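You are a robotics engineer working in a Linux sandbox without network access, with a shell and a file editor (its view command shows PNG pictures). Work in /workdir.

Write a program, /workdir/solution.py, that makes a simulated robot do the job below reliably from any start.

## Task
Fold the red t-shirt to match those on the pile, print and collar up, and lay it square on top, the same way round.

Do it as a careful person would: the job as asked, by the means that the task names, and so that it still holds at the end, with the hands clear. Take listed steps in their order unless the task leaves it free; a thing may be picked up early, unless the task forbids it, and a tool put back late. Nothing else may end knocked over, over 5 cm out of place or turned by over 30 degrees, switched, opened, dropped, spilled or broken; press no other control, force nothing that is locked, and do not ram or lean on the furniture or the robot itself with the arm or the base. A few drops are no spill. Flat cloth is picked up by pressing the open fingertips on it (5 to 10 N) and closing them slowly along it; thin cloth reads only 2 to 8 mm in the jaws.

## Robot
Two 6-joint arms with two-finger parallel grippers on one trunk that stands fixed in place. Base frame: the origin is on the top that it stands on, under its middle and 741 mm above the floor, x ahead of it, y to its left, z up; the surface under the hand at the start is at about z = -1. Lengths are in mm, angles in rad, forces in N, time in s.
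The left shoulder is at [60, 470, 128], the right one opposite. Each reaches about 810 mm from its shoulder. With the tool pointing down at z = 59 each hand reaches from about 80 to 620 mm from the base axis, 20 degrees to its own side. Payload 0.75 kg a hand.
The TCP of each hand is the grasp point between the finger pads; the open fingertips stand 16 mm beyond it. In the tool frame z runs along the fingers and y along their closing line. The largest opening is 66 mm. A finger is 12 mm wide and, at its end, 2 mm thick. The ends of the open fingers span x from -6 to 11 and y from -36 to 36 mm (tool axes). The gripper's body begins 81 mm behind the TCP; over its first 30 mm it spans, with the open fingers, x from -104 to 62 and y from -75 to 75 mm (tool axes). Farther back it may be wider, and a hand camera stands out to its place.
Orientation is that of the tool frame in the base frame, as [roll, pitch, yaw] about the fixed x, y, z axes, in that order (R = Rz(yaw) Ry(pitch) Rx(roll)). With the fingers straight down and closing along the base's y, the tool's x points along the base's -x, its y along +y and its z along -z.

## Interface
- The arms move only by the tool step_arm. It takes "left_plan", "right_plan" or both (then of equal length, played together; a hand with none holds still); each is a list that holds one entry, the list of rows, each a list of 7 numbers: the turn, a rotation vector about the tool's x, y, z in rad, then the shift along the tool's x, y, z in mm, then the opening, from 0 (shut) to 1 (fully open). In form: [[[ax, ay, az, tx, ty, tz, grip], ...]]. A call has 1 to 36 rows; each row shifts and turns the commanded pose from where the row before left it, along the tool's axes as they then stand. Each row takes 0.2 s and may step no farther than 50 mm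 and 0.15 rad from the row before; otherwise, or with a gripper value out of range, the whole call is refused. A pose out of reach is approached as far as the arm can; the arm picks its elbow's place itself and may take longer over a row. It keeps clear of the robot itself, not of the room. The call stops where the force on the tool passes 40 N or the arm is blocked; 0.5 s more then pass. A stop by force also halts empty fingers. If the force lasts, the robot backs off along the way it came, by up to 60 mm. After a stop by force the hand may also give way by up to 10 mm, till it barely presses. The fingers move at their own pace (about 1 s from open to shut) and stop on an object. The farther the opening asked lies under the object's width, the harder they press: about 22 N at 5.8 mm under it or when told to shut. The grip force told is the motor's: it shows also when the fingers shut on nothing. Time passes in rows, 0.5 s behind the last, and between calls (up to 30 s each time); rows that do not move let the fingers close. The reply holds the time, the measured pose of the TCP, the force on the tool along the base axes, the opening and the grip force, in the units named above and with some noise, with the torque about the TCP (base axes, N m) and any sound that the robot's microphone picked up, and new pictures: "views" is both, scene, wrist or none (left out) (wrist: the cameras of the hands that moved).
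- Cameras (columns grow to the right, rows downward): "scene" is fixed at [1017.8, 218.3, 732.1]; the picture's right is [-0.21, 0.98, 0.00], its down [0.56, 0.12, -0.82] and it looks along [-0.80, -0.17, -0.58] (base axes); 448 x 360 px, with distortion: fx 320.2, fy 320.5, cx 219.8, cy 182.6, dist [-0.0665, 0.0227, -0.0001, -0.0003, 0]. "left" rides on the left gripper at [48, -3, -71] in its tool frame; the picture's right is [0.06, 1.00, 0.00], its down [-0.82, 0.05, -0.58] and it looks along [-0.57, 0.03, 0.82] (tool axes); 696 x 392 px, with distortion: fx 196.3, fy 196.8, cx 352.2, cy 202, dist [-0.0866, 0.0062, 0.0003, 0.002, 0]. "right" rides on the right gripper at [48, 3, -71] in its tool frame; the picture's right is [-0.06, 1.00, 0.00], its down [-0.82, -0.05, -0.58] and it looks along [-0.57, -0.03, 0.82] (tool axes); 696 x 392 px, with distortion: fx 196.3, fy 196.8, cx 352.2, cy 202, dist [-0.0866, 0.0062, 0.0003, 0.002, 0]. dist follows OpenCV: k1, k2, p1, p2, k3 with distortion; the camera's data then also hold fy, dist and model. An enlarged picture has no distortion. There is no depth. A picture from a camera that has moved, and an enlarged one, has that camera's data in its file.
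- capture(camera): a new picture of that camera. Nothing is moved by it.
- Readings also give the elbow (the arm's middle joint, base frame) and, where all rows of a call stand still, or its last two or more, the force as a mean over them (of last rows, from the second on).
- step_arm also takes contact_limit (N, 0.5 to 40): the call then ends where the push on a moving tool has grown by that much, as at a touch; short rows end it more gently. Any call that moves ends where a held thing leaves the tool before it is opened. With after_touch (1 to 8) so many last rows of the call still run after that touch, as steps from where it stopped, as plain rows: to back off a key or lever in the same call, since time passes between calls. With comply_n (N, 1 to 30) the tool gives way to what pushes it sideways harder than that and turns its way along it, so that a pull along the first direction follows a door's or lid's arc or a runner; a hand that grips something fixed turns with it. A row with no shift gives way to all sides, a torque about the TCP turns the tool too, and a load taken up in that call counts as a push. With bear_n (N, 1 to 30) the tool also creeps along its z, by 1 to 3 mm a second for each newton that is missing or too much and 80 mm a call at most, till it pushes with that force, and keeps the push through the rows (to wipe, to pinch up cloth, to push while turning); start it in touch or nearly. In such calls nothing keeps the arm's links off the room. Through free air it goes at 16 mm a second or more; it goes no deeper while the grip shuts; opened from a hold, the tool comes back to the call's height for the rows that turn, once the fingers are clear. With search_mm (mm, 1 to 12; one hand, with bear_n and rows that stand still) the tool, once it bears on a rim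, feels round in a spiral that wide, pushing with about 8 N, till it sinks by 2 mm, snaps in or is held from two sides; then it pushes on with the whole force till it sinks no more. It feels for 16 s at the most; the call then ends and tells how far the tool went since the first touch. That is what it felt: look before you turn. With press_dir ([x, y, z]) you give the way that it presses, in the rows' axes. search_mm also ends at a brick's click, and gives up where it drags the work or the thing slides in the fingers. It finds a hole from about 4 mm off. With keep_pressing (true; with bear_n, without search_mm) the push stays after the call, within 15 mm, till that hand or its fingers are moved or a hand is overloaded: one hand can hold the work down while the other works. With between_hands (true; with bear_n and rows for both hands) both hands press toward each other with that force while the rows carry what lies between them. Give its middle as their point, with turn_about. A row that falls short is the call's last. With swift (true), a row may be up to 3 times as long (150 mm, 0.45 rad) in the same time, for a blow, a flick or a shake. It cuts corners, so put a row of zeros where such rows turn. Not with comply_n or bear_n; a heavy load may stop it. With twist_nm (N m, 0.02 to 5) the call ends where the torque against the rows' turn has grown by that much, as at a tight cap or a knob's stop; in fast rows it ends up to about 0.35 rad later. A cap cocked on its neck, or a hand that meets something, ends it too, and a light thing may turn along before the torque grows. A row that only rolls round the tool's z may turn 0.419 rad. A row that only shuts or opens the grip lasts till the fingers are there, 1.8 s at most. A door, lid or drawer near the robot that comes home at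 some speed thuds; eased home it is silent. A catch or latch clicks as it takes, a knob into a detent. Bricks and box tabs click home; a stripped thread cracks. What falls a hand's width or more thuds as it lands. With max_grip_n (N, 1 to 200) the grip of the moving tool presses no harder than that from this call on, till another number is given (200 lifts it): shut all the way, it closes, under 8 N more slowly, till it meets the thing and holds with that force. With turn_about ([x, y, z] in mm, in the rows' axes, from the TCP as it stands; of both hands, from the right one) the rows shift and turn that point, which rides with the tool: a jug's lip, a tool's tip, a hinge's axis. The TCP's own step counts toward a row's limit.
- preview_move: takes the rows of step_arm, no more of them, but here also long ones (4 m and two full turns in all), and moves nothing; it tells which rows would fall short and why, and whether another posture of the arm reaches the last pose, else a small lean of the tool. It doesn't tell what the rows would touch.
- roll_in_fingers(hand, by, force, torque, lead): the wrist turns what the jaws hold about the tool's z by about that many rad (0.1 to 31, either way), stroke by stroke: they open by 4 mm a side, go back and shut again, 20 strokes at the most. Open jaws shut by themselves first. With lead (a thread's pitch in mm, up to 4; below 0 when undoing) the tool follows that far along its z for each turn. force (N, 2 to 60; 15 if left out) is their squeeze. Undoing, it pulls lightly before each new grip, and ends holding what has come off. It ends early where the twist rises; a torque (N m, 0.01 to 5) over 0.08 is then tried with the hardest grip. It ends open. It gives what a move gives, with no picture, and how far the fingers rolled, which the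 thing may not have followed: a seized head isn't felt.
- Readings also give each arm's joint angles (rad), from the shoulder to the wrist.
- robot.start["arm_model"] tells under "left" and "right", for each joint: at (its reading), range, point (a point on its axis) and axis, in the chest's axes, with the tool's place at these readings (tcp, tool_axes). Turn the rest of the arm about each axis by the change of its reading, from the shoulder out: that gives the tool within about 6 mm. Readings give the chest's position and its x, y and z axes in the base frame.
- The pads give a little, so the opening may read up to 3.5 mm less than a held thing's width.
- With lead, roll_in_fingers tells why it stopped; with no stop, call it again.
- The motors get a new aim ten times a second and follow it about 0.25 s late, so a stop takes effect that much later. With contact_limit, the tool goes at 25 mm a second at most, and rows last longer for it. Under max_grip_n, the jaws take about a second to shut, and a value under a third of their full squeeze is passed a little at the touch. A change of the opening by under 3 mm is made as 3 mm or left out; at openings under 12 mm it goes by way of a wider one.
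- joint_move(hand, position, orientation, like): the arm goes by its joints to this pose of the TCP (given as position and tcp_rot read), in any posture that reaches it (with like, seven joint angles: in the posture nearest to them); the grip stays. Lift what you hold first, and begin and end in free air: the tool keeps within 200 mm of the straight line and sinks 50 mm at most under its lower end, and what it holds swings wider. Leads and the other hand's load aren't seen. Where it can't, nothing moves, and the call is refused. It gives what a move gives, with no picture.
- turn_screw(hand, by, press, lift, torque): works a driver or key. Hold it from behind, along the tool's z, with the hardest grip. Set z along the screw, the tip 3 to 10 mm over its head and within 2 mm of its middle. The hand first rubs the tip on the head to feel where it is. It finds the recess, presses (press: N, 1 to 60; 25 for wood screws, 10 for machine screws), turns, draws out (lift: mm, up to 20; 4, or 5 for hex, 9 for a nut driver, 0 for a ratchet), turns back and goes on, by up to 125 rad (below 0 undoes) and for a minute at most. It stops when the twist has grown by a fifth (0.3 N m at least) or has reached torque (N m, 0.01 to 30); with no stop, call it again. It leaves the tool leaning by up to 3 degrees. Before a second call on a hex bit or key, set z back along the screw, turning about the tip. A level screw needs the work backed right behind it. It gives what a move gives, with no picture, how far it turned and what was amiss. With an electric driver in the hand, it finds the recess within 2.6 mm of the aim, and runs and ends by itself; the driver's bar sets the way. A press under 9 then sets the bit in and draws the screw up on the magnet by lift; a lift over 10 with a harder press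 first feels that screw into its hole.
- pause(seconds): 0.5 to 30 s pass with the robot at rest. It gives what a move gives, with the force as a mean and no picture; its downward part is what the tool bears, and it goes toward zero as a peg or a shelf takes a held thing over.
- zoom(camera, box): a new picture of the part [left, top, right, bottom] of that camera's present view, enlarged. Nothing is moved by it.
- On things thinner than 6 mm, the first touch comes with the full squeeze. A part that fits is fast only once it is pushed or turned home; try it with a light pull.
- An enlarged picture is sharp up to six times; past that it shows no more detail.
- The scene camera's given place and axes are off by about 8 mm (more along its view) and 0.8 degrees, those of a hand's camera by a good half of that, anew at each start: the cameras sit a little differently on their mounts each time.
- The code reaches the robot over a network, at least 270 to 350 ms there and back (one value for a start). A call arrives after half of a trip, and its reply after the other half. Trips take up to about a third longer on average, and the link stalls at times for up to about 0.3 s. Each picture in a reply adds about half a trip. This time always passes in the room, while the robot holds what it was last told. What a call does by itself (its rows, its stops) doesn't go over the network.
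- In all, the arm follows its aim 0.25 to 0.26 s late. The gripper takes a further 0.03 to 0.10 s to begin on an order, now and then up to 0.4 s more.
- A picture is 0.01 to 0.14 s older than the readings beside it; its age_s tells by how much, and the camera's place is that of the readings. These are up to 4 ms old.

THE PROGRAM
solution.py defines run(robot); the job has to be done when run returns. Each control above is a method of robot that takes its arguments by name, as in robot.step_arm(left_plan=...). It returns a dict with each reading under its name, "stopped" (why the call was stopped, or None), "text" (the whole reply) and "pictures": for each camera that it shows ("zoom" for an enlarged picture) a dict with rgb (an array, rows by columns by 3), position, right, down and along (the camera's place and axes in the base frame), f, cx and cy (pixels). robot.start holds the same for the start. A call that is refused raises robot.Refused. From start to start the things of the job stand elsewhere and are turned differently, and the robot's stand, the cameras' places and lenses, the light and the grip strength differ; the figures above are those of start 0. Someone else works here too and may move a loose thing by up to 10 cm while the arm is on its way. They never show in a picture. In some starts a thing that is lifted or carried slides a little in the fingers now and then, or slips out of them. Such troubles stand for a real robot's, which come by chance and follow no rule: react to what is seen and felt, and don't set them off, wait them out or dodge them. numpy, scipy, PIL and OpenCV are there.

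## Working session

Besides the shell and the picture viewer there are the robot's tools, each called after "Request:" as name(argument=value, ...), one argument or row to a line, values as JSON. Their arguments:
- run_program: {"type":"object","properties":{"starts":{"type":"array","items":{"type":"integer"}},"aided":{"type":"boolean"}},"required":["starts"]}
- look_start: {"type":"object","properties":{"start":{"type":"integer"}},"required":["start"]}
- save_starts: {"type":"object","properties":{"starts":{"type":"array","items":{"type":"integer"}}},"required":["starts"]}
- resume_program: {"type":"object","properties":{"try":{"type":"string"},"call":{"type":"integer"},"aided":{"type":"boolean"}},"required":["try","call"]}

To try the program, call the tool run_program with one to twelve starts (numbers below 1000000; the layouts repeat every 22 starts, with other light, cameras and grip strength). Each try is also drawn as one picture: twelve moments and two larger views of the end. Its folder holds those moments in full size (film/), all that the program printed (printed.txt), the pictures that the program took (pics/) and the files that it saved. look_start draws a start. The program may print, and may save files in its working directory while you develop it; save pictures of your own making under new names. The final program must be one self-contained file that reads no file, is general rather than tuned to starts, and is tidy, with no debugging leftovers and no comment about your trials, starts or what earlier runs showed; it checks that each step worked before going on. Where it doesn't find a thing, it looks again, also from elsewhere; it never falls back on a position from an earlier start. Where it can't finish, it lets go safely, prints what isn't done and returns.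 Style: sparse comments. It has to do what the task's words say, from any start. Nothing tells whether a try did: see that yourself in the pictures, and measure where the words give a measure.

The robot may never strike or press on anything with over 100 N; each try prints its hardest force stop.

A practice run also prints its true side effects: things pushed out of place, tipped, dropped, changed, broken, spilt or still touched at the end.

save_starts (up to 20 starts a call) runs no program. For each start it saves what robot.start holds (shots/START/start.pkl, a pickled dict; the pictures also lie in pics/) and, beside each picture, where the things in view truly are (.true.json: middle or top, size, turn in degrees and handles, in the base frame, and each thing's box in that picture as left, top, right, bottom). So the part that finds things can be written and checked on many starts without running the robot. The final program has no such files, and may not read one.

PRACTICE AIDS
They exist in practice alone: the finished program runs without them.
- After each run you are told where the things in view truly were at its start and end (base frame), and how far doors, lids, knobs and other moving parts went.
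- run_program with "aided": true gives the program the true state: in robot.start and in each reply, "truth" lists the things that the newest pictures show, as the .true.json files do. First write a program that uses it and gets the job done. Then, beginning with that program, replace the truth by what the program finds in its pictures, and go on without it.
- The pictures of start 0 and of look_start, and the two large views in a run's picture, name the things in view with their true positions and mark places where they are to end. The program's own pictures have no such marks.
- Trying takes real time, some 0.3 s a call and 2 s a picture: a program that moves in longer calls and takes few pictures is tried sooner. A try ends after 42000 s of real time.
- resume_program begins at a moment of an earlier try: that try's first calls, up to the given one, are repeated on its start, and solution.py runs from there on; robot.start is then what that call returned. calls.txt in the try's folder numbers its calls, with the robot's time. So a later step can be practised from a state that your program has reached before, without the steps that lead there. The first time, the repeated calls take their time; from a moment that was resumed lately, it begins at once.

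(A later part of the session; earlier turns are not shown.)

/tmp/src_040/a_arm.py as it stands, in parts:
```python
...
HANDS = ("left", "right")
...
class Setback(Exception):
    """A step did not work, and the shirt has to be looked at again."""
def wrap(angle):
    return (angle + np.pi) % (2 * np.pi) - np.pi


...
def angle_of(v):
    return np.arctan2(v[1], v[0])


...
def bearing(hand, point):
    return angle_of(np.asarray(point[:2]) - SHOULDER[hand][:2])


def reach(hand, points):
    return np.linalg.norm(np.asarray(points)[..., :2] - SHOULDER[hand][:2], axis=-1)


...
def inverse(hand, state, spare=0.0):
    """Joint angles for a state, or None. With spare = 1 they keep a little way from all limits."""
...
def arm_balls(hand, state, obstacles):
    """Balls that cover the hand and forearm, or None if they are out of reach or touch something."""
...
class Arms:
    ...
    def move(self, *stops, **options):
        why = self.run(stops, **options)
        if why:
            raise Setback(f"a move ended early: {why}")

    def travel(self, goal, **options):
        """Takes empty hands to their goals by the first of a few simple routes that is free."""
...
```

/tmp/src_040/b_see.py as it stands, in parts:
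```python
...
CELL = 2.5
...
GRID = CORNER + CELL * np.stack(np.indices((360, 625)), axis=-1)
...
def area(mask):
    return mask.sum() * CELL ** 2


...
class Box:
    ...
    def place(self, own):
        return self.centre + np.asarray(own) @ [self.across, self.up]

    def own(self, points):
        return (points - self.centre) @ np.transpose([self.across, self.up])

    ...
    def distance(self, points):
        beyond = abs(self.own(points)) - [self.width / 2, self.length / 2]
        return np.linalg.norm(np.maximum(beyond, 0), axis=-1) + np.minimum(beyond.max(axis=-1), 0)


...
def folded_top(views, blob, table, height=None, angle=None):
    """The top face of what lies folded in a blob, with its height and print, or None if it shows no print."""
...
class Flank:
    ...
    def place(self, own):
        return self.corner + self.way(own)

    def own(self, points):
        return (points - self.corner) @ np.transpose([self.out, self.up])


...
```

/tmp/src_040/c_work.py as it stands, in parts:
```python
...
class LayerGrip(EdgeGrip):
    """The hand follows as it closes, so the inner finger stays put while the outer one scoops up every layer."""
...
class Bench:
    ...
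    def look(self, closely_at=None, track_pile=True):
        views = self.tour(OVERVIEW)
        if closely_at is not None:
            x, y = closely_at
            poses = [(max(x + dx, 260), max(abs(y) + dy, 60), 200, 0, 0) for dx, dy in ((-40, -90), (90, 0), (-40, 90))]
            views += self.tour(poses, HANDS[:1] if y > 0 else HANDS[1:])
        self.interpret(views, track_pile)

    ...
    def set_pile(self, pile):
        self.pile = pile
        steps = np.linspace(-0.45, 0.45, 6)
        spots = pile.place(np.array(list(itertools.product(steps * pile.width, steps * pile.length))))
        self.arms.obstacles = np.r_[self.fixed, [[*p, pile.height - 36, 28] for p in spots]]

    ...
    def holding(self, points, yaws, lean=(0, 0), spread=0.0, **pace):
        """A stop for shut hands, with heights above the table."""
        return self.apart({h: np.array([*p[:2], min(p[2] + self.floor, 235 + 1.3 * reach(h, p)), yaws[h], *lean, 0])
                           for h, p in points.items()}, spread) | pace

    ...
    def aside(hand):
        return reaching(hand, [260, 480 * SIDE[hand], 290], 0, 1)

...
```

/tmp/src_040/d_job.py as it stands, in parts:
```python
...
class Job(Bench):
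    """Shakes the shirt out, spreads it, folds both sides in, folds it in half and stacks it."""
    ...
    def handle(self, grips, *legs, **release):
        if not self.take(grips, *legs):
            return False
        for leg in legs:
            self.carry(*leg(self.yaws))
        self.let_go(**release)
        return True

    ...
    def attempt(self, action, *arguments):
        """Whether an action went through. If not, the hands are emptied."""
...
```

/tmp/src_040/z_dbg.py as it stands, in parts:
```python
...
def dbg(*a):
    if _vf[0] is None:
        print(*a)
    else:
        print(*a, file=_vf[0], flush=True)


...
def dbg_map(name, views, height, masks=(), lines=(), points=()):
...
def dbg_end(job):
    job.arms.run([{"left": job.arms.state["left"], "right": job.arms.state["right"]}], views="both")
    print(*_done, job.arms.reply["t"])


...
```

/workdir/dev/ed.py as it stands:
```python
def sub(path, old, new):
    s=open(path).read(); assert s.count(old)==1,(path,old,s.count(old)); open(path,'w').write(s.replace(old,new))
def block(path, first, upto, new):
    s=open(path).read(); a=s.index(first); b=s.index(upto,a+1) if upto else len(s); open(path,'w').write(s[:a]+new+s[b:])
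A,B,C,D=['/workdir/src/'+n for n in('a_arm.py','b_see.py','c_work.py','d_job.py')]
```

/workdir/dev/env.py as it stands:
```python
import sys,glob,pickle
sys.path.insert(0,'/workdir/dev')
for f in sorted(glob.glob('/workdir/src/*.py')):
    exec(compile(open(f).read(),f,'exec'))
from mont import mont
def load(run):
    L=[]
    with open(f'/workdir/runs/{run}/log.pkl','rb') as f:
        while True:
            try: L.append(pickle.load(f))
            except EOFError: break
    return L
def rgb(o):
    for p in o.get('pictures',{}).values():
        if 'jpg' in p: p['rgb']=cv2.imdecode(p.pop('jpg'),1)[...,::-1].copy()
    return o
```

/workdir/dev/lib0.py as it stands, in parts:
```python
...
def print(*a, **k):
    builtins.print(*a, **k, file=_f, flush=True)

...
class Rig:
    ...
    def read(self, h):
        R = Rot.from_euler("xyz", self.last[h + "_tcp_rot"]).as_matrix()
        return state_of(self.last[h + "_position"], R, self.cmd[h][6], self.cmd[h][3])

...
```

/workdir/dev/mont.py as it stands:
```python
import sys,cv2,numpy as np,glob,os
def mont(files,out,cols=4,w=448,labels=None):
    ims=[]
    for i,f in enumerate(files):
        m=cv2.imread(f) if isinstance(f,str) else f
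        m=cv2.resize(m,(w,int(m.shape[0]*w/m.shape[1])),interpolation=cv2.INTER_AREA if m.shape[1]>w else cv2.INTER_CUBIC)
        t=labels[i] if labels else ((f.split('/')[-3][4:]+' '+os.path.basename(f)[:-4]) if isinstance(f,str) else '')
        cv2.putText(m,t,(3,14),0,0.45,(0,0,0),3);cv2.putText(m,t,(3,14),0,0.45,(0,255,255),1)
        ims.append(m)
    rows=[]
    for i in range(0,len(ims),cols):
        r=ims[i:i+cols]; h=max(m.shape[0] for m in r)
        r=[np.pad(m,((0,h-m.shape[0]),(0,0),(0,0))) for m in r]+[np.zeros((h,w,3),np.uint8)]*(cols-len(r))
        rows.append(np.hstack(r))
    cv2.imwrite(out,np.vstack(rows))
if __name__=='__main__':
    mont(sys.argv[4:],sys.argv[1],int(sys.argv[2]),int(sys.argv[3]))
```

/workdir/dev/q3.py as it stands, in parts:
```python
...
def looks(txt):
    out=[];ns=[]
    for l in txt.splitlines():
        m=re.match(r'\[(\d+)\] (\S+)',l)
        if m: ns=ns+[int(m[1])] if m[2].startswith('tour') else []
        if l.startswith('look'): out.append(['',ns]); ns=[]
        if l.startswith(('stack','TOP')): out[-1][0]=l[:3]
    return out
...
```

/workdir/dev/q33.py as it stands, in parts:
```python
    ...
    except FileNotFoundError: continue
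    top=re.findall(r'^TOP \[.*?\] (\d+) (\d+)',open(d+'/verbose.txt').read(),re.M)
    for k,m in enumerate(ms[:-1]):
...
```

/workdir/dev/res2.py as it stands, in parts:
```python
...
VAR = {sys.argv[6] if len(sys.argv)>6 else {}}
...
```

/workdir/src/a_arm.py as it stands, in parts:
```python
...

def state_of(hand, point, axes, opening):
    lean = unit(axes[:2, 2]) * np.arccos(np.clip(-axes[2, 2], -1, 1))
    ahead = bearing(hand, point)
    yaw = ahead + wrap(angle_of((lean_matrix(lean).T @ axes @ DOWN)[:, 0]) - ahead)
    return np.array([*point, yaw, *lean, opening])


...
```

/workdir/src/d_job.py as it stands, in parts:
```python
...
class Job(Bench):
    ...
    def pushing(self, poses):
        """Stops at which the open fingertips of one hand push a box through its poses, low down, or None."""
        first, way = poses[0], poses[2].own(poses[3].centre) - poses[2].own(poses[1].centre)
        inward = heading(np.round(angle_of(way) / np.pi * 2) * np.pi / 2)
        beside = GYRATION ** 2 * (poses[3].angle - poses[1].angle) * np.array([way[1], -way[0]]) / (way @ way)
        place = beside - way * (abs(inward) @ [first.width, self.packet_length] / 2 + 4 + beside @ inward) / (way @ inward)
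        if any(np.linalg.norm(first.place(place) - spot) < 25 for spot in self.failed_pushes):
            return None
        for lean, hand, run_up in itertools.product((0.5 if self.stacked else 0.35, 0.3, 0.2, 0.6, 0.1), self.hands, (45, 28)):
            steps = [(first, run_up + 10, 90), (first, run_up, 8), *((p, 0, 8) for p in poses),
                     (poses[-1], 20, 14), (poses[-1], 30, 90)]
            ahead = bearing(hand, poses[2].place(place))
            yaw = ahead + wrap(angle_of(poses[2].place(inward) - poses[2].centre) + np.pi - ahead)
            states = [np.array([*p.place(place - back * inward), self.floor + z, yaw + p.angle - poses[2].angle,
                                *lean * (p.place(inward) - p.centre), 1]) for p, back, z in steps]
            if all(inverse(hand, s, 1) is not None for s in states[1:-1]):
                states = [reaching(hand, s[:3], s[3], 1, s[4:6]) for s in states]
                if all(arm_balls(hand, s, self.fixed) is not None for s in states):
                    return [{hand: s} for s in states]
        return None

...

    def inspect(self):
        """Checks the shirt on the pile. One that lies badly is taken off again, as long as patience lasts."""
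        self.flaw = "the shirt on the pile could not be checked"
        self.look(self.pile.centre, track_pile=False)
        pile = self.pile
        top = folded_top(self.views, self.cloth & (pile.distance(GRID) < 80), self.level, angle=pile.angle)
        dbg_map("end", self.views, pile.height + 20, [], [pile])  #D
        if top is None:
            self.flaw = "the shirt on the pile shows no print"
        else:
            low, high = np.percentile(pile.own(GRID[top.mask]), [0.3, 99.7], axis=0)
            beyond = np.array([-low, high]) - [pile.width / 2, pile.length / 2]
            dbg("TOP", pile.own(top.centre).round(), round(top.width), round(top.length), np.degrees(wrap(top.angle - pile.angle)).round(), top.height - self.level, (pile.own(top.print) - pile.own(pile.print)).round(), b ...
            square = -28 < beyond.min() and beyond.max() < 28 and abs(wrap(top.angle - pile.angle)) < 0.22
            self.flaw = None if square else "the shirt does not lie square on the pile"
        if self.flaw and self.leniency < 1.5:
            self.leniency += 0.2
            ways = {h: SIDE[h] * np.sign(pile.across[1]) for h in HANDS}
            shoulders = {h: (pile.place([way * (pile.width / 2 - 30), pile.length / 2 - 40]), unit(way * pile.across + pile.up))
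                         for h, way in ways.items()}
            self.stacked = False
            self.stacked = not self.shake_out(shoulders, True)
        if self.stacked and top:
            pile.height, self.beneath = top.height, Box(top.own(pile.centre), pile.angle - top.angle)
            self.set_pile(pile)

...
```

```bash
cd /workdir && cat dev/res2.py; echo ----; cut -c1-200 dev/e8.py | tail -30; echo ----; cat dev/e5.py | head -70; cat dev/build.py; tail -22 runs/040_start2249/calls.txt | tr '\n' ';'; sed -n '/^class Box/,/^def find_table/p' src/b_see.py
```

```text
"""python3 dev/res2.py run look collar_deg|none folds steps [VAR] : experiment file for resuming a replayed try"""
import sys,pickle,numpy as np
d,n,c,f,steps=sys.argv[1:6]; ms=pickle.load(open(d+'/looks.pkl','rb')); m=[m for m in ms if m['n']==int(n)][0]; t,p,h=m['table'],m['pile'],ms[0]['pile']
open('/workdir/dev/e8.py','w').write(f'''
VAR = {sys.argv[6] if len(sys.argv)>6 else {}}


def experiment(robot):
    job = Job(robot)
    dbg_job(job)
    job.errors, job.level = np.array({m['errors'].round(5).tolist()}), {float(m['level'])}
    job.arms.set_offsets({{"left": job.errors[:6], "right": job.errors[12:18]}})
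    job.table = Box({t['centre'].tolist()}, {float(t['angle'])}, {float(t['width'])}, {float(t['length'])})
    dbg_keep("calibration", (job.errors, job.level, vars(job.table)))
    x, y, z, yaw, lean = OVERVIEW[2]
    for h in HANDS:
        p = [x, y * SIDE[h], z]
        job.arms.state[h] = reaching(h, p, yaw * SIDE[h], 1, lean * heading(bearing(h, p)))
        job.arms.aim[h] = job.arms.command(h, job.arms.state[h])
    job.pile = Box({p['centre'].tolist()}, {float(p['angle'])}, {float(p['width'])}, {float(p['length'])})
    job.pile.height = {float(p['height'])}
    job.pile.print, job.pile.mask = job.pile.centre, job.pile.distance(GRID) < 0
    job.home = Box({h['centre'].tolist()}, {float(h['angle'])})
    job.collar_way, job.folds, job.leniency = {None if c=='none' else float(np.radians(float(c)))}, {f}, VAR.get("leniency", 1)
    job.look()
    if "floor" in VAR:
        job.floor = job.level + VAR["floor"]
    else:
        job.feel_table()
    dbg("felt", job.floor - job.level)
    carry = job.carry
    if VAR.get("pictures"):
        job.carry = lambda *stops, **o: job.check_held(job.arms.run(stops, views="both"))
    for i in range({steps}):
        job.attempt(job.next_step)
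        if job.stacked:
            break
        job.attempt(job.look)
        if job.folds >= VAR.get("until", 9):
            break
    dbg_end(job)
''')
----
    job.arms.set_offsets({"left": job.errors[:6], "right": job.errors[12:18]})
    job.table = Box([226.14150003180666, 31.8790207403612], 0.05235987755982989, 1510.0, 555.0)
    dbg_keep("calibration", (job.errors, job.level, vars(job.table)))
    x, y, z, yaw, lean = OVERVIEW[2]
    for h in HANDS:
        p = [x, y * SIDE[h], z]
        job.arms.state[h] = reaching(h, p, yaw * SIDE[h], 1, lean * heading(bearing(h, p)))
        job.arms.aim[h] = job.arms.command(h, job.arms.state[h])
    job.pile = Box([259.3244620258181, 268.3487121358437], -2.9451219865951286, 205.02020514224301, 221.06011185345255)
    job.pile.height = 33.91859862611567
    job.pile.print, job.pile.mask = job.pile.centre, job.pile.distance(GRID) < 0
    job.home = Box([283.2527968515026, 203.27009230126245], -2.6833225987959795)
    job.collar_way, job.folds, job.leniency = 2.9670597283903604, 0, VAR.get("leniency", 1)
    job.look()
    if "floor" in VAR:
        job.floor = job.level + VAR["floor"]
    else:
        job.feel_table()
    dbg("felt", job.floor - job.level)
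    carry = job.carry
    if VAR.get("pictures"):
        job.carry = lambda *stops, **o: job.check_held(job.arms.run(stops, views="both"))
    for i in range(1):
        job.attempt(job.next_step)
        if job.stacked:
            break
        job.attempt(job.look)
        if job.folds >= VAR.get("until", 9):
            break
    dbg_end(job)
----
VARS = {}
VAR = {'limit': 5400}
import sys,re,glob
"""python3 dev/build.py [final | experiment file]"""
arg=sys.argv[1] if len(sys.argv)>1 else None
parts=[open(f).read().rstrip('\n')+'\n' for f in sorted(glob.glob('/workdir/src/[a-y]_*.py'))]
src='\n\n'.join(parts)
if arg=='final':
    src=''.join(l for l in src.splitlines(True) if not l.rstrip().endswith('#D'))
else:
    if arg: src+='\n\n'+open(arg).read()
    src+=open('/workdir/src/z_dbg.py').read()
compile(src,'solution.py','exec')
open('/workdir/solution.py','w').write(src)
print(len(src.splitlines()),'lines')
102 388.6 s step_arm;103 394.8 s step_arm;104 397.8 s step_arm;105 400.2 s step_arm;106 401.8 s step_arm;107 404.6 s step_arm;108 410.2 s step_arm;109 412.4 s step_arm;110 416.7 s step_arm;111 421.3 s step_arm;112 423.0 s step_arm;113 424.8 s step_arm;114 430.9 s step_arm;115 431.8 s preview_move;116 436.4 s step_arm;117 438.4 s step_arm;118 440.5 s step_arm;119 444.9 s step_arm;120 449.4 s step_arm;121 451.0 s step_arm;122 452.6 s step_arm;123 457.6 s step_arm;class Box:
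    """A rectangle on the table. Its "up" points to the collar; own coordinates are (across, up)."""

    def __init__(self, centre, angle, width=0.0, length=0.0):
        self.centre, self.angle, self.width, self.length = np.array(centre, float), angle, width, length
        self.up, self.across = heading(angle), heading(angle - np.pi / 2)

    def place(self, own):
        return self.centre + np.asarray(own) @ [self.across, self.up]

    def own(self, points):
        return (points - self.centre) @ np.transpose([self.across, self.up])

    def rim(self):
        return self.place(RIM * [self.width, self.length])

    def carried_to(self, pose):
        box = Box(pose.centre, pose.angle, self.width, self.length)
        box.height, box.mask, box.print = self.height, box.distance(GRID) < 0, box.place(self.own(self.print))
        return box

    def distance(self, points):
        beyond = abs(self.own(points)) - [self.width / 2, self.length / 2]
        return np.linalg.norm(np.maximum(beyond, 0), axis=-1) + np.minimum(beyond.max(axis=-1), 0)


def find_table(views, height):
```

```bash
cd /workdir && python3 - <<'E'
exec(open('dev/ed.py').read())
sub(D,"""            states = [np.array([*p.place(place - back * inward), self.floor + z, yaw + p.angle - poses[2].angle,
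                                *lean * (p.place(inward) - p.centre), 1]) for p, back, z in steps]
""","""            states = [np.array([*p.place(place - back * inward), self.floor + z + sag(hand, p.place(place)),
                                yaw + p.angle - poses[2].angle, *lean * (p.place(inward) - p.centre), 1])
                      for p, back, z in steps]
""")
sub(A,"""def state_of(hand""","""def sag(hand, point):
    \"\"\"How much lower than elsewhere an outstretched hand hangs.\"\"\"
    return np.interp(reach(hand, point), [480, 640], [0, 4])


def state_of(hand""")
sub(D,"""    def inspect(self):
""","""    def patting(self, side, ups):
        \"\"\"Stops at which the open fingers of one hand push cloth that overhangs a side of the pile back in, or None.\"\"\"
        pile, inward = self.pile, -side * self.pile.across
        stroke = VAR.get("stroke", ((50, 0), (16, 3), (3, 9), (50, 9)))
        steps = [(ups[0], 55, 80), *((up, *point) for up in ups for point in stroke), (ups[-1], 55, 80)]
        for lean, hand, turn in itertools.product(VAR.get("leans", (0.1, 0, 0.25, -0.15, 0.4)), self.hands, (np.pi, 0)):
            spots = [(pile.place([side * (pile.width / 2 + out), up]), z) for up, out, z in steps]
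            ahead = bearing(hand, spots[0][0])
            states = [np.array([*p, pile.height + self.floor - self.level + z + sag(hand, p),
                                ahead + wrap(angle_of(inward) + turn - ahead), *lean * inward, VAR.get("open", 0.8)]) for p, z in spots]
            if all(inverse(hand, s, 1) is not None and arm_balls(hand, s, self.fixed) is not None for s in states):
                return [{hand: s} for s in states]
        return None

    def pat_sides(self, top):
        \"\"\"Pats the shirt's sides flush with the pile. Returns whether there was any need and room to.\"\"\"
        across, up = self.pile.own(GRID[top.mask]).T
        patted = False
        for side in (-1, 1):
            beyond = side * across - self.pile.width / 2
            if area(beyond > 15) > 60:
                first, last = np.percentile(up[beyond > 11], [2, 98])
                count = int((last - first) // 75) + 1
                ups = first + (np.arange(count) + 0.5) * (last - first) / count
                stops = self.patting(side, ups)
                dbg("pat", side, ups, stops and stops[2])  #D
                if stops:
                    self.arms.travel({h: self.aside(h) for h in HANDS} | stops[0])
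                    self.arms.move(*(stop | {"step": 12} for stop in stops[1:]))
                    patted = True
        return patted

    def inspect(self):
""")
E
cat > dev/res3.py <<'E'
"""python3 dev/res3.py run [VAR] : experiment file for resuming at the first inspection"""
import sys,pickle,numpy as np,re,os
d=sys.argv[1]; n=re.search(r'look (\d+)[^\n]*\nTOP',open(d+'/verbose.txt').read())[1]
ms=pickle.load(open(d+'/looks.pkl','rb')); i=[m['n'] for m in ms].index(int(n))
os.system(f"python3 dev/res2.py {d} {ms[i-1]['n']} none 0 0 \"{sys.argv[2] if len(sys.argv)>2 else {}}\"")
s=open('dev/e8.py').read(); s=s[:s.index("    job.look()\n")]+'''    job.floor, job.stacked, pile = job.level - 2, True, job.pile
    job.set_pile(pile)
    for i in range(VAR.get("n", 2)):
        job.look(pile.centre, track_pile=False)
        top = folded_top(job.views, job.cloth & (pile.distance(GRID) < 80), job.level, angle=pile.angle)
        dbg_map("end", job.views, pile.height + 20, [], [pile])
        low, high = np.percentile(pile.own(GRID[top.mask]), [0.3, 99.7], axis=0)
        beyond = np.array([-low, high]) - [pile.width / 2, pile.length / 2]
        print("TOP", pile.own(top.centre).round(), round(top.width), round(top.length), top.height - job.level, beyond.T.ravel().round())
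        if i == VAR.get("n", 2) - 1 or not job.pat_sides(top):
            break
    dbg_end(job)
'''
open('dev/e8.py','w').write(s)
E
python3 dev/res3.py runs/040_start2249 && python3 dev/build.py dev/e8.py; for s in 2253 2248 2252 2244; do echo $s; tail -18 runs/040_start$s/calls.txt | tr '\n' ';'| sed 's/ s step_arm//g'; done
```

```text
1891 lines
2253
75 302.0;76 306.5;77 314.4;78 316.4;79 318.4;80 321.5;81 328.6;82 331.9;83 334.6;84 336.3;85 339.2;86 345.4;87 347.7;88 352.1;89 356.8;90 358.4;91 360.1;92 365.4;2248
89 356.0;90 359.0;91 364.5;92 366.8;93 371.4;94 376.2;95 378.2;96 380.2;97 386.6;98 387.7 s preview_move;99 393.4;100 396.7;101 399.1;102 403.8;103 408.5;104 410.4;105 412.4;106 417.8;2252
82 319.0;83 321.8;84 327.4;85 329.7;86 334.2;87 339.2;88 341.1;89 342.9;90 349.2;91 350.3 s preview_move;92 355.8;93 359.7;94 362.0;95 366.6;96 371.3;97 373.2;98 375.1;99 380.3;2244
65 267.8;66 278.0;67 282.3;68 284.5;69 286.4;70 290.0;71 296.8;72 300.0;73 302.5;74 304.3;75 307.2;76 312.7;77 315.1;78 319.8;79 324.5;80 326.4;81 328.3;82 333.7;
```

Request:
resume_program(
  try="040_start2249",
  call=110,
)

```text
start 2249: the program ran to its end; ended at 473 s after 16 calls; force stops 0; side effects: js pile was pushed out of place; picture: runs/041_start2249/film.png
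truly, at the start (base frame, mm): red t-shirt middle [278.0, -218.0, 21.0], its own corners (two of the hem, then the upper outer ends) [[357.0, -202.0, -8.0], [275.0, -187.0, -5.0], [251.0, -136.0, -8.0], [367.0, -274.0, -8.0]], the middle of its top edge [178.0, -240.0, 0.0], 18% lying open; folded red t-shirt middle [262.0, 222.0, 22.0], turned 97.0 degrees; folded red t-shirt middle [250.0, 214.0, 1.0], turned 95.0 degrees
truly, at the end (base frame, mm): red t-shirt middle [339.0, 213.0, 47.0], its own corners (two of the hem, then the upper outer ends) [[237.0, 185.0, 42.0], [266.0, 281.0, 43.0], [265.0, 179.0, 46.0], [397.0, 175.0, 47.0]], the middle of its top edge [207.0, 213.0, 33.0], 27% lying open; folded red t-shirt middle [329.0, 234.0, 22.0], turned 89.0 degrees; folded red t-shirt middle [321.0, 228.0, 1.0], turned 88.0 degrees
TOP [-15.  -4.] 220 228 60.0 [26. -7.  6.  2.]
TOP [-3. -3.] 207 231 60.0 [ 6. -2.  8.  2.]
472.0
real 2134 s
```

```bash
cd /workdir; grep -v "tour<" runs/041_start2249/verbose.txt | cut -c1-240; cat dev/ends.py; cat > dev/pats.py <<'E'
exec(open('/workdir/dev/env.py').read())
import re
ims=[];labs=[]
for d in sys.argv[1:]:
    txt=open(d+'/verbose.txt').read(); c=np.array(re.search(r'pile \[ *([-\d.]+) +([-\d.]+)',txt).groups(),float)
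    for f in sorted(glob.glob(d+'/m*_end.jpg')):
        im=cv2.imread(f); k=im.shape[0]/GRID.shape[0]; r,q=((c-GRID[0,0])/CELL*k).astype(int)
        ims.append(im[r-165:r+165,q-165:q+165]); labs.append(f[5:-8])
        n=sorted(glob.glob(d+'/pics/*_scene.png'))
    for f in (n[1],n[-1]):
        im=cv2.imread(f); hsv=im[...,2].astype(int)-im[...,1]; r,q=[int(np.median(a)) for a in np.nonzero(hsv>70)]
        ims.append(im[r-50:r+50,q-50:q+50]); labs.append(f[-13:])
mont(ims,'/workdir/pics/a.png',4,400,labs)
E
python3 dev/pats.py runs/041_start2249
```

```text
look 6 area 0.0 pile [326. 229.] -180.0 205 225 36 [0. 0.]
pat -1 [-46.49102437  24.85113448] {'left': array([371.99528373, 109.98273357,  29.22975831,  -1.57881869,   0.00080223,   0.09999678,   0.8       ])}
[7] pat_sides<experiment t=442.2 real=2075 rows=16 | l [372  71 107] e[ 1  3 -1] F[-5  9 -3] w54.6 | r [ 260 -480  290] e[-3 -2  7] F[1 1 3] w65.8
[8] pat_sides<experiment t=450.2 real=2113 rows=36 | l [300  72  94] e[  3   6 -16] F[ 0 -1 -4] w51.5
[9] pat_sides<experiment t=451.2 real=2113 rows=1 | l [300  72 106] e[  3   6 -14] F[ 0  0 -3] w51.5
look 15 area 0.0 pile [326. 229.] -180.0 205 225 36 [0. 0.]
[16] dbg_end<experiment t=472.0 real=2134 rows=1 | l [286 319 200] e[2 1 1] F[ 4 -3  2] w64.4 | r [ 300 -200  410] e[-6 -2 -1] F[-2 -2 -4] w65.8
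"""python3 dev/ends.py run cols width starts.. : packet before the stack and the pile after it"""
exec(open('/workdir/dev/env.py').read())
import re
ims=[];labs=[]
def crop(f,c,r=170):
    im=cv2.copyMakeBorder(cv2.imread(f),200,200,200,200,cv2.BORDER_CONSTANT); i,j=((np.array(c)-CORNER)/CELL*2).astype(int)+200; k=int(r/CELL*2)
    return im[i-k:i+k,j-k:j+k]
for s in sys.argv[4:]:
    d=f'/workdir/runs/{int(sys.argv[1]):03d}_start{s}'; txt=open(d+'/verbose.txt').read()
    n=None
    for l in txt.splitlines():
        m=re.match(r'look (\d+) .*pile \[ *([-\d.]+) +([-\d.]+)',l)
        if m: n,p=int(m[1]),(float(m[2]),float(m[3]))
        m=re.match(r'stack \[ *([-\d.]+) +([-\d.]+)',l)
        if m and not os.environ.get('NOP'): ims.append(crop(f'{d}/m{n:03d}_look.jpg',(float(m[1]),float(m[2])))); labs.append(f'{s} {n}')
        if l.startswith('TOP'): ims.append(crop(f'{d}/m{n:03d}_end.jpg',p)); labs.append(f'{s} {n} end'); print(s,l)
mont(ims,'/workdir/pics/a.png',int(sys.argv[2]),int(sys.argv[3]),labs)
```

View /workdir/pics/a.png

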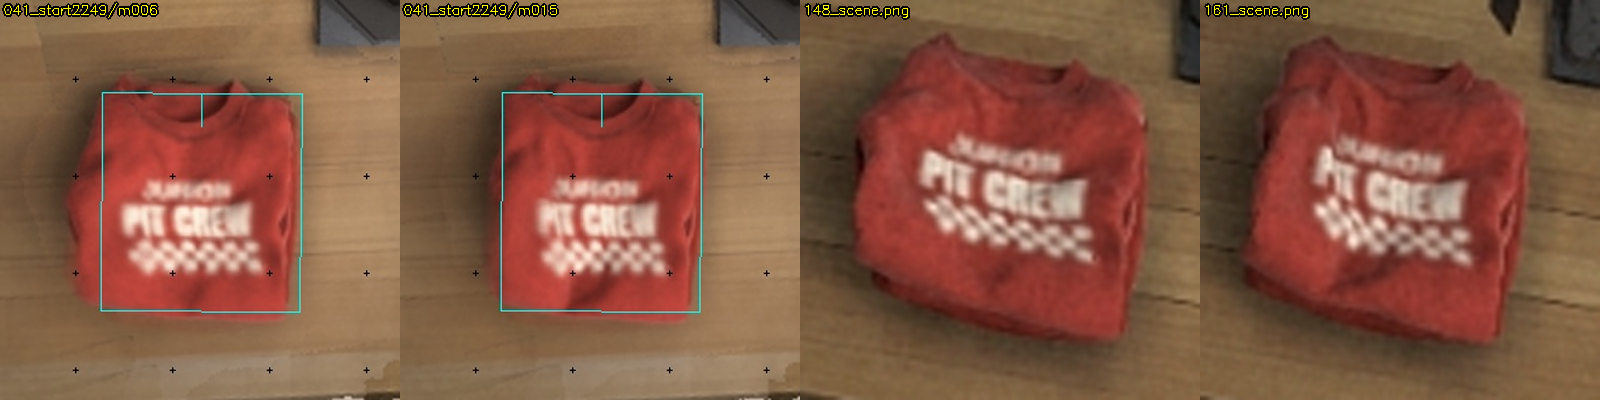

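```bash
cd /workdir && python3 dev/res3.py runs/040_start2249 "{'stroke':((50,0),(22,2),(12,4),(50,6))}" && python3 dev/build.py dev/e8.py
```

```text
1891 lines
```

Request:
resume_program(
  try="040_start2249",
  call=110,
)

```text
start 2249: the program ran to its end; ended at 471 s after 15 calls; force stops 0; side effects: js pile was pushed out of place; picture: runs/042_start2249/film.png
truly, at the start (base frame, mm): red t-shirt middle [278.0, -218.0, 21.0], its own corners (two of the hem, then the upper outer ends) [[357.0, -202.0, -8.0], [275.0, -187.0, -5.0], [251.0, -136.0, -8.0], [367.0, -274.0, -8.0]], the middle of its top edge [178.0, -240.0, 0.0], 18% lying open; folded red t-shirt middle [262.0, 222.0, 22.0], turned 97.0 degrees; folded red t-shirt middle [250.0, 214.0, 1.0], turned 95.0 degrees
truly, at the end (base frame, mm): red t-shirt middle [340.0, 208.0, 47.0], its own corners (two of the hem, then the upper outer ends) [[239.0, 178.0, 42.0], [266.0, 275.0, 43.0], [268.0, 173.0, 46.0], [400.0, 168.0, 46.0]], the middle of its top edge [209.0, 206.0, 33.0], 27% lying open; folded red t-shirt middle [329.0, 229.0, 22.0], turned 91.0 degrees; folded red t-shirt middle [321.0, 227.0, 1.0], turned 88.0 degrees
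TOP [-16.  -4.] 219 227 62.0 [26. -7.  6.  1.]
TOP [-9. -4.] 209 231 60.0 [12. -7.  8.  2.]
470.4
real 86 s
```

```bash
cd /workdir && python3 dev/res3.py runs/040_start2249 && cat >> dev/e8.py <<'E'


def pull(self, top):
    pile, side, by = self.pile, 1, 16
    own = pile.own(GRID[top.mask])
    up = 5
    edge = (side * own[abs(own[:, 1] - up) < 8, 0]).max()
    grip = LayerGrip(pile.place([side * (edge - 42), up]), side * pile.across, bite=38, leeway=0.3)
    h = "left"
    self.stacked = True
    def drag(yaws):
        return [self.holding({h: (*pile.place([side * (edge - 24 + by + 6), up]), pile.height - self.level + z)}, yaws,
                             -0.2 * side * pile.across, step=10) for z in (30, 22)]
    ok = self.handle({h: grip}, drag, brush={h: 22 * side * pile.across})
    return ok


Job.pat_sides = pull
E
python3 dev/build.py dev/e8.py
```

```text
1909 lines
```

Request:
resume_program(
  try="040_start2249",
  call=110,
)

```text
start 2249: the program ran to its end; ended at 474 s after 19 calls; force stops 0; side effects: js pile was pushed out of place; picture: runs/043_start2249/film.png
truly, at the start (base frame, mm): red t-shirt middle [278.0, -218.0, 21.0], its own corners (two of the hem, then the upper outer ends) [[357.0, -202.0, -8.0], [275.0, -187.0, -5.0], [251.0, -136.0, -8.0], [367.0, -274.0, -8.0]], the middle of its top edge [178.0, -240.0, 0.0], 18% lying open; folded red t-shirt middle [262.0, 222.0, 22.0], turned 97.0 degrees; folded red t-shirt middle [250.0, 214.0, 1.0], turned 95.0 degrees
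truly, at the end (base frame, mm): red t-shirt middle [340.0, 231.0, 46.0], its own corners (two of the hem, then the upper outer ends) [[241.0, 203.0, 42.0], [264.0, 305.0, 43.0], [272.0, 202.0, 43.0], [399.0, 185.0, 48.0]], the middle of its top edge [209.0, 233.0, 34.0], 29% lying open; folded red t-shirt middle [329.0, 228.0, 22.0], turned 91.0 degrees; folded red t-shirt middle [321.0, 226.0, 1.0], turned 88.0 degrees
TOP [-15.  -4.] 219 227 62.0 [26. -7.  6.  1.]
TOP [ 9. -2.] 219 231 60.0 [ 2. 18.  8.  4.]
473.3
real 208 s
```

```bash
cd /workdir; grep -v "tour<" runs/043_start2249/verbose.txt | cut -c1-200; python3 dev/pats.py runs/042_start2249 runs/043_start2249
```

```text
look 6 area 0.0 pile [326. 229.] -180.0 205 225 36 [0. 0.]
plan 0.06 0 [] {'left': [322.09, 307.96, 30.23, -0.01, -0.0, -0.2, 0.76]}
[7] pinch<take t=441.9 real=30 rows=16 | l [322 308 155] e[2 0 5] F[ 0 -1  4] w51.5 | r [ 260 -480  290] e[-3 -2  8] F[0 0 2] w65.8
[8] close_on<pinch t=444.0 real=35 rows=4 | l [322 308  49] e[3 0 6] F[0 0 3] w51.5
[9] close_on<pinch t=445.8 real=60 rows=5 | l [320 308  29] e[5 0 7] F[0 1 6] w51.5
[10] close_on<pinch t=448.8 real=118 rows=11 | l [320 291  56] e[-2  3 -7] F[ 1  0 -4] w6.2
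[11] carry<handle t=451.2 real=154 rows=8 | l [322 323  48] e[ 3 -1  3] F[ 2 -1  2] w6.2
[12] let_go<handle t=453.8 real=187 rows=9 | l [322 353 187] e[ 0  1 -7] F[ 1 -1 -4] w29.4
look 18 area 0.0 pile [326. 229.] -180.0 205 225 36 [0. 0.]
[19] dbg_end<experiment t=473.3 real=208 rows=1 | l [286 319 200] e[ 3 -3 -1] F[ 5 -3  2] w65.8 | r [ 300 -200  410] e[-6 -2 -1] F[-1 -2 -4] w65.8
```

View /workdir/pics/a.png

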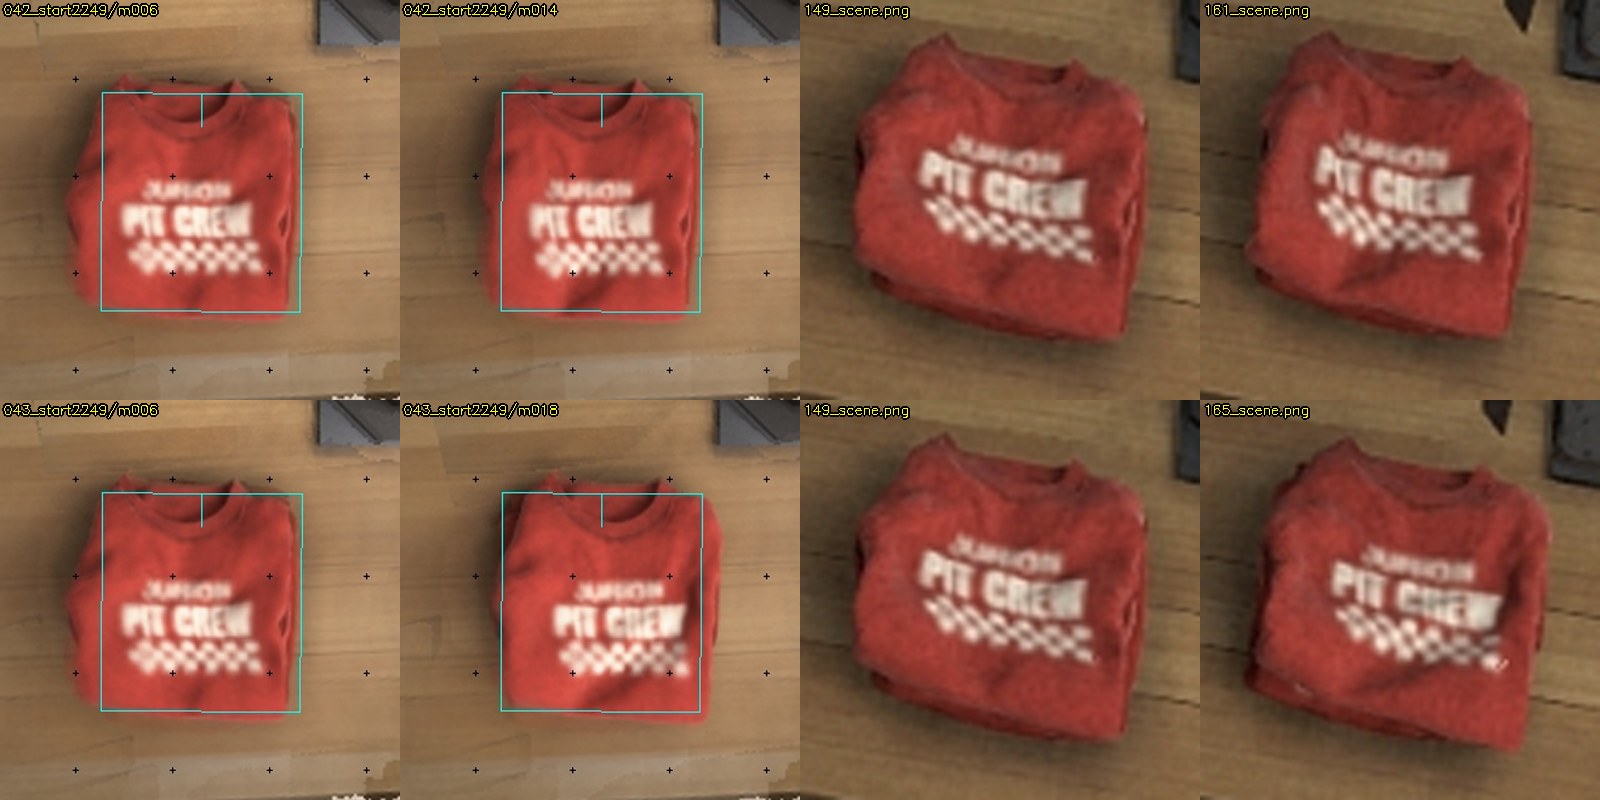

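```bash
cd /workdir && python3 - <<'E'
exec(open('dev/ed.py').read())
block(D,"    def patting(self","        if self.flaw and self.leniency < 1.5:",'''    def draw_across(self, top, shift):
        """Slides the shirt sideways on the pile, by pulling at the side that lies too far in."""
        pile, side = self.pile, np.sign(shift)
        across, up = pile.own(GRID[top.mask]).T
        edge = (side * across[abs(up) < 8]).max()
        grip = LayerGrip(pile.place([side * (edge - 42), 0]), side * pile.across, bite=37, leeway=0.3)
        goal = pile.place([side * (edge - 26) + shift, 0])

        def pull(yaws):
            return [self.holding(dict.fromkeys(yaws, (*goal, pile.height - self.level + z)), yaws,
                                 -grip.tilt * grip.outward, step=10) for z in (30, 22)]

        dbg("draw_across", round(shift), round(edge))  #D
        if not any(self.handle({h: grip}, pull, brush={h: 22 * grip.outward}) for h in self.hands):
            raise Setback("the side of the pile is out of reach")

    def measure_top(self):
        """The shirt's top face and how far it reaches beyond the pile's edges, as [low, high] by [across, up]."""
        pile = self.pile
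        self.look(pile.centre, track_pile=False)
        top = folded_top(self.views, self.cloth & (pile.distance(GRID) < 80), self.level, angle=pile.angle)
        dbg_map("end", self.views, pile.height + 20, [], [pile])  #D
        if top is None:
            return None, np.zeros((2, 2))
        low, high = np.percentile(pile.own(GRID[top.mask]), [0.3, 99.7], axis=0)
        beyond = np.array([-low, high]) - [pile.width / 2, pile.length / 2]  #D
        dbg("TOP", pile.own(top.centre).round(), round(top.width), round(top.length), np.degrees(wrap(top.angle - pile.angle)).round(), top.height - self.level, (pile.own(top.print) - pile.own(pile.print)).round(), beyond.T.ravel().round())  #D
        return top, np.array([-low, high]) - [pile.width / 2, pile.length / 2]

    def inspect(self):
        """Checks and centres the shirt on the pile. One that lies badly is taken off again, as long as patience lasts."""
        pile, self.flaw = self.pile, "the shirt on the pile could not be checked"
        top, beyond = self.measure_top()
        for least in (9, 13):
            shift = (beyond[0, 0] - beyond[1, 0]) / 2
            if abs(shift) > least:
                self.attempt(self.draw_across, top, shift)
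                top, beyond = self.measure_top()
        if top is None:
            self.flaw = "the shirt on the pile shows no print"
        else:
            square = abs(beyond).max() < 28 and abs(wrap(top.angle - pile.angle)) < 0.22
            self.flaw = None if square else "the shirt does not lie square on the pile"
''')
E
sed -n '/def inspect/,/def is_tidy/p' src/d_job.py; python3 dev/res3.py runs/040_start2249 "{'n':6}" && cat >> dev/e8.py <<'E'


SHIFTS = [17, -10, 20, -12, 10]
Job.pat_sides = lambda self, top: [self.attempt(self.draw_across, top, SHIFTS.pop(0))]
E
python3 dev/build.py dev/e8.py
```

```text
    def inspect(self):
        """Checks and centres the shirt on the pile. One that lies badly is taken off again, as long as patience lasts."""
        pile, self.flaw = self.pile, "the shirt on the pile could not be checked"
        top, beyond = self.measure_top()
        for least in (9, 13):
            shift = (beyond[0, 0] - beyond[1, 0]) / 2
            if abs(shift) > least:
                self.attempt(self.draw_across, top, shift)
                top, beyond = self.measure_top()
        if top is None:
            self.flaw = "the shirt on the pile shows no print"
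        else:
            square = abs(beyond).max() < 28 and abs(wrap(top.angle - pile.angle)) < 0.22
            self.flaw = None if square else "the shirt does not lie square on the pile"
        if self.flaw and self.leniency < 1.5:
            self.leniency += 0.2
            ways = {h: SIDE[h] * np.sign(pile.across[1]) for h in HANDS}
            shoulders = {h: (pile.place([way * (pile.width / 2 - 30), pile.length / 2 - 40]), unit(way * pile.across + pile.up))
                         for h, way in ways.items()}
            self.stacked = False
            self.stacked = not self.shake_out(shoulders, True)
        if self.stacked and top:
            pile.height, self.beneath = top.height, Box(top.own(pile.centre), pile.angle - top.angle)
            self.set_pile(pile)

    def is_tidy(self, box, far):
1891 lines
```

Request:
resume_program(
  try="040_start2249",
  call=110,
)

```text
start 2249: the program ran to its end; ended at 611 s after 67 calls; force stops 0; side effects: js pile was pushed out of place; picture: runs/044_start2249/film.png
truly, at the start (base frame, mm): red t-shirt middle [278.0, -218.0, 21.0], its own corners (two of the hem, then the upper outer ends) [[357.0, -202.0, -8.0], [275.0, -187.0, -5.0], [251.0, -136.0, -8.0], [367.0, -274.0, -8.0]], the middle of its top edge [178.0, -240.0, 0.0], 18% lying open; folded red t-shirt middle [262.0, 222.0, 22.0], turned 97.0 degrees; folded red t-shirt middle [250.0, 214.0, 1.0], turned 95.0 degrees
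truly, at the end (base frame, mm): red t-shirt middle [338.0, 252.0, 41.0], its own corners (two of the hem, then the upper outer ends) [[240.0, 233.0, 41.0], [264.0, 339.0, 15.0], [273.0, 237.0, 42.0], [392.0, 200.0, 44.0]], the middle of its top edge [204.0, 240.0, 31.0], 30% lying open; folded red t-shirt middle [329.0, 225.0, 22.0], turned 91.0 degrees; folded red t-shirt middle [321.0, 224.0, 1.0], turned 88.0 degrees
TOP [-16.  -4.] 220 227 62.0 [26. -8.  6.  1.]
TOP [ 5. -3.] 214 230 60.0 [ 7. 11.  8.  4.]
TOP [-2. -3.] 223 232 60.0 [16.  8.  8.  3.]
TOP [17. -1.] 221 233 60.0 [-4. 28.  6.  4.]
TOP [ 8. -1.] 224 229 60.0 [ 4. 18.  6.  4.]
TOP [16. -3.] 223 238 58.0 [-4. 29.  8.  6.]
610.9
real 1070 s
```

```bash
cd /workdir; grep -v "tour<" runs/044_start2249/verbose.txt | cut -c1-150; python3 dev/pats.py runs/044_start2249
```

```text
look 6 area 0.0 pile [326. 229.] -180.0 205 225 36 [0. 0.]
draw_across 17 94
plan 0.06 0 [] {'left': [327.07, 305.06, 30.23, -0.01, -0.0, -0.2, 0.74]}
[7] pinch<take t=442.3 real=36 rows=16 | l [327 305 155] e[2 0 5] F[-1 -1  2] w49.0 | r [ 260 -480  290] e[-3 -2  7] F[0 0 1] w65.8
[8] close_on<pinch t=444.4 real=43 rows=4 | l [327 305  49] e[3 0 6] F[0 0 3] w49.0
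[9] close_on<pinch t=446.2 real=76 rows=5 | l [325 305  29] e[4 0 6] F[-1  2  7] w49.0
[10] close_on<pinch t=449.2 real=148 rows=11 | l [325 288  56] e[-2  3 -6] F[ 1  0 -4] w5.9
[11] carry<handle t=451.4 real=192 rows=7 | l [327 314  48] e[3 1 2] F[ 3 -1  2] w5.9
[12] let_go<handle t=454.0 real=224 rows=9 | l [327 344 187] e[ 0  1 -7] F[ 1 -1 -4] w30.0
look 18 area 0.0 pile [326. 229.] -180.0 205 225 36 [0. 0.]
draw_across -10 114
plan 0.06 0 [] {'left': [325.68, 132.52, 30.23, -0.01, 0.0, 0.2, 0.74]}
[19] pinch<take t=476.8 real=249 rows=16 | l [326 133 155] e[2 4 0] F[-4  6 -2] w50.1 | r [ 260 -480  290] e[-3 -1  7] F[3 0 2] w65.8
[20] close_on<pinch t=479.0 real=255 rows=4 | l [326 133  49] e[5 1 4] F[1 0 3] w50.1
[21] close_on<pinch t=480.8 real=279 rows=5 | l [322 132  27] e[6 1 8] F[0 0 9] w50.4
[22] close_on<pinch t=484.3 real=352 rows=11 | l [323 149  54] e[  1   6 -10] F[ 2 -1 -2] w5.0
[23] carry<handle t=486.3 real=391 rows=6 | l [326 131  48] e[2 6 0] F[-3  6  0] w5.0
[24] let_go<handle t=488.9 real=427 rows=9 | l [325 101 187] e[  2   3 -11] F[-1  2 -3] w30.2
look 30 area 0.0 pile [326. 229.] -180.0 205 225 36 [0. 0.]
draw_across 20 111
plan 0.06 0 [] {'left': [327.21, 322.56, 30.23, -0.01, -0.0, -0.2, 0.74]}
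[31] pinch<take t=511.8 real=451 rows=16 | l [327 323 155] e[2 2 4] F[0 0 2] w49.3 | r [ 260 -480  290] e[-2 -2  6] F[2 1 3] w65.8
[32] close_on<pinch t=513.9 real=455 rows=4 | l [327 323  49] e[5 2 6] F[1 0 3] w49.3
[33] close_on<pinch t=515.7 real=473 rows=5 | l [324 321  29] e[6 3 6] F[1 1 6] w49.0
[34] close_on<pinch t=518.7 real=545 rows=11 | l [324 304  56] e[-1  4 -4] F[ 1  0 -4] w6.4
[35] carry<handle t=521.1 real=588 rows=8 | l [327 334  48] e[3 1 4] F[ 2 -2  2] w6.4
[36] let_go<handle t=523.7 real=624 rows=9 | l [328 364 187] e[ 1  2 -7] F[ 1 -1 -2] w29.4
look 42 area 0.0 pile [326. 229.] -180.0 205 225 36 [0. 0.]
draw_across -12 102
plan 0.06 0 [] {'left': [325.78, 144.95, 30.23, -0.01, 0.0, 0.2, 0.74]}
[43] pinch<take t=546.1 real=655 rows=16 | l [326 145 155] e[ 1  4 -1] F[-3  6 -3] w49.0 | r [ 260 -480  290] e[-2 -2  6] F[1 0 1] w65.8
[44] close_on<pinch t=548.2 real=661 rows=4 | l [326 145  49] e[3 2 4] F[ 0 -1  2] w49.0
[45] close_on<pinch t=550.0 real=692 rows=5 | l [324 144  27] e[5 3 8] F[ 1 -1  8] w49.0
[46] close_on<pinch t=553.5 real=776 rows=11 | l [324 161  54] e[ 0  6 -8] F[ 2 -4 -2] w5.0
[47] carry<handle t=555.5 real=819 rows=6 | l [326 141  48] e[3 7 1] F[-4  6  1] w5.0
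[48] let_go<handle t=558.1 real=867 rows=9 | l [326 112 187] e[  3   3 -12] F[ 0 -1 -2] w30.2
look 54 area 0.0 pile [326. 229.] -180.0 205 225 36 [0. 0.]
draw_across 10 119
plan 0.06 0 [] {'left': [327.27, 330.06, 30.23, -0.01, -0.0, -0.2, 0.74]}
[55] pinch<take t=580.2 real=890 rows=16 | l [327 330 155] e[2 3 5] F[ 1 -1  3] w48.4 | r [ 260 -480  290] e[-4 -4  7] F[1 0 2] w65.8
[56] close_on<pinch t=582.3 real=892 rows=4 | l [327 330  49] e[3 3 5] F[0 0 3] w48.4
[57] close_on<pinch t=584.2 real=915 rows=5 | l [325 328  29] e[4 4 6] F[1 0 4] w48.4
[58] close_on<pinch t=587.2 real=982 rows=11 | l [325 311  56] e[-1  7 -6] F[ 0  0 -4] w6.2
[59] carry<handle t=589.4 real=1019 rows=7 | l [327 332  48] e[3 2 3] F[ 2 -2  2] w6.2
[60] let_go<handle t=592.0 real=1050 rows=9 | l [328 362 187] e[ 0  3 -4] F[ 1  0 -3] w30.2
look 66 area 0.0 pile [326. 229.] -180.0 205 225 36 [0. 0.]
[67] dbg_end<experiment t=610.9 real=1070 rows=1 | l [286 319 200] e[2 3 0] F[ 4 -4  2] w65.8 | r [ 300 -200  410] e[-6 -3  0] F[-3 -4 -4] w65.8
```

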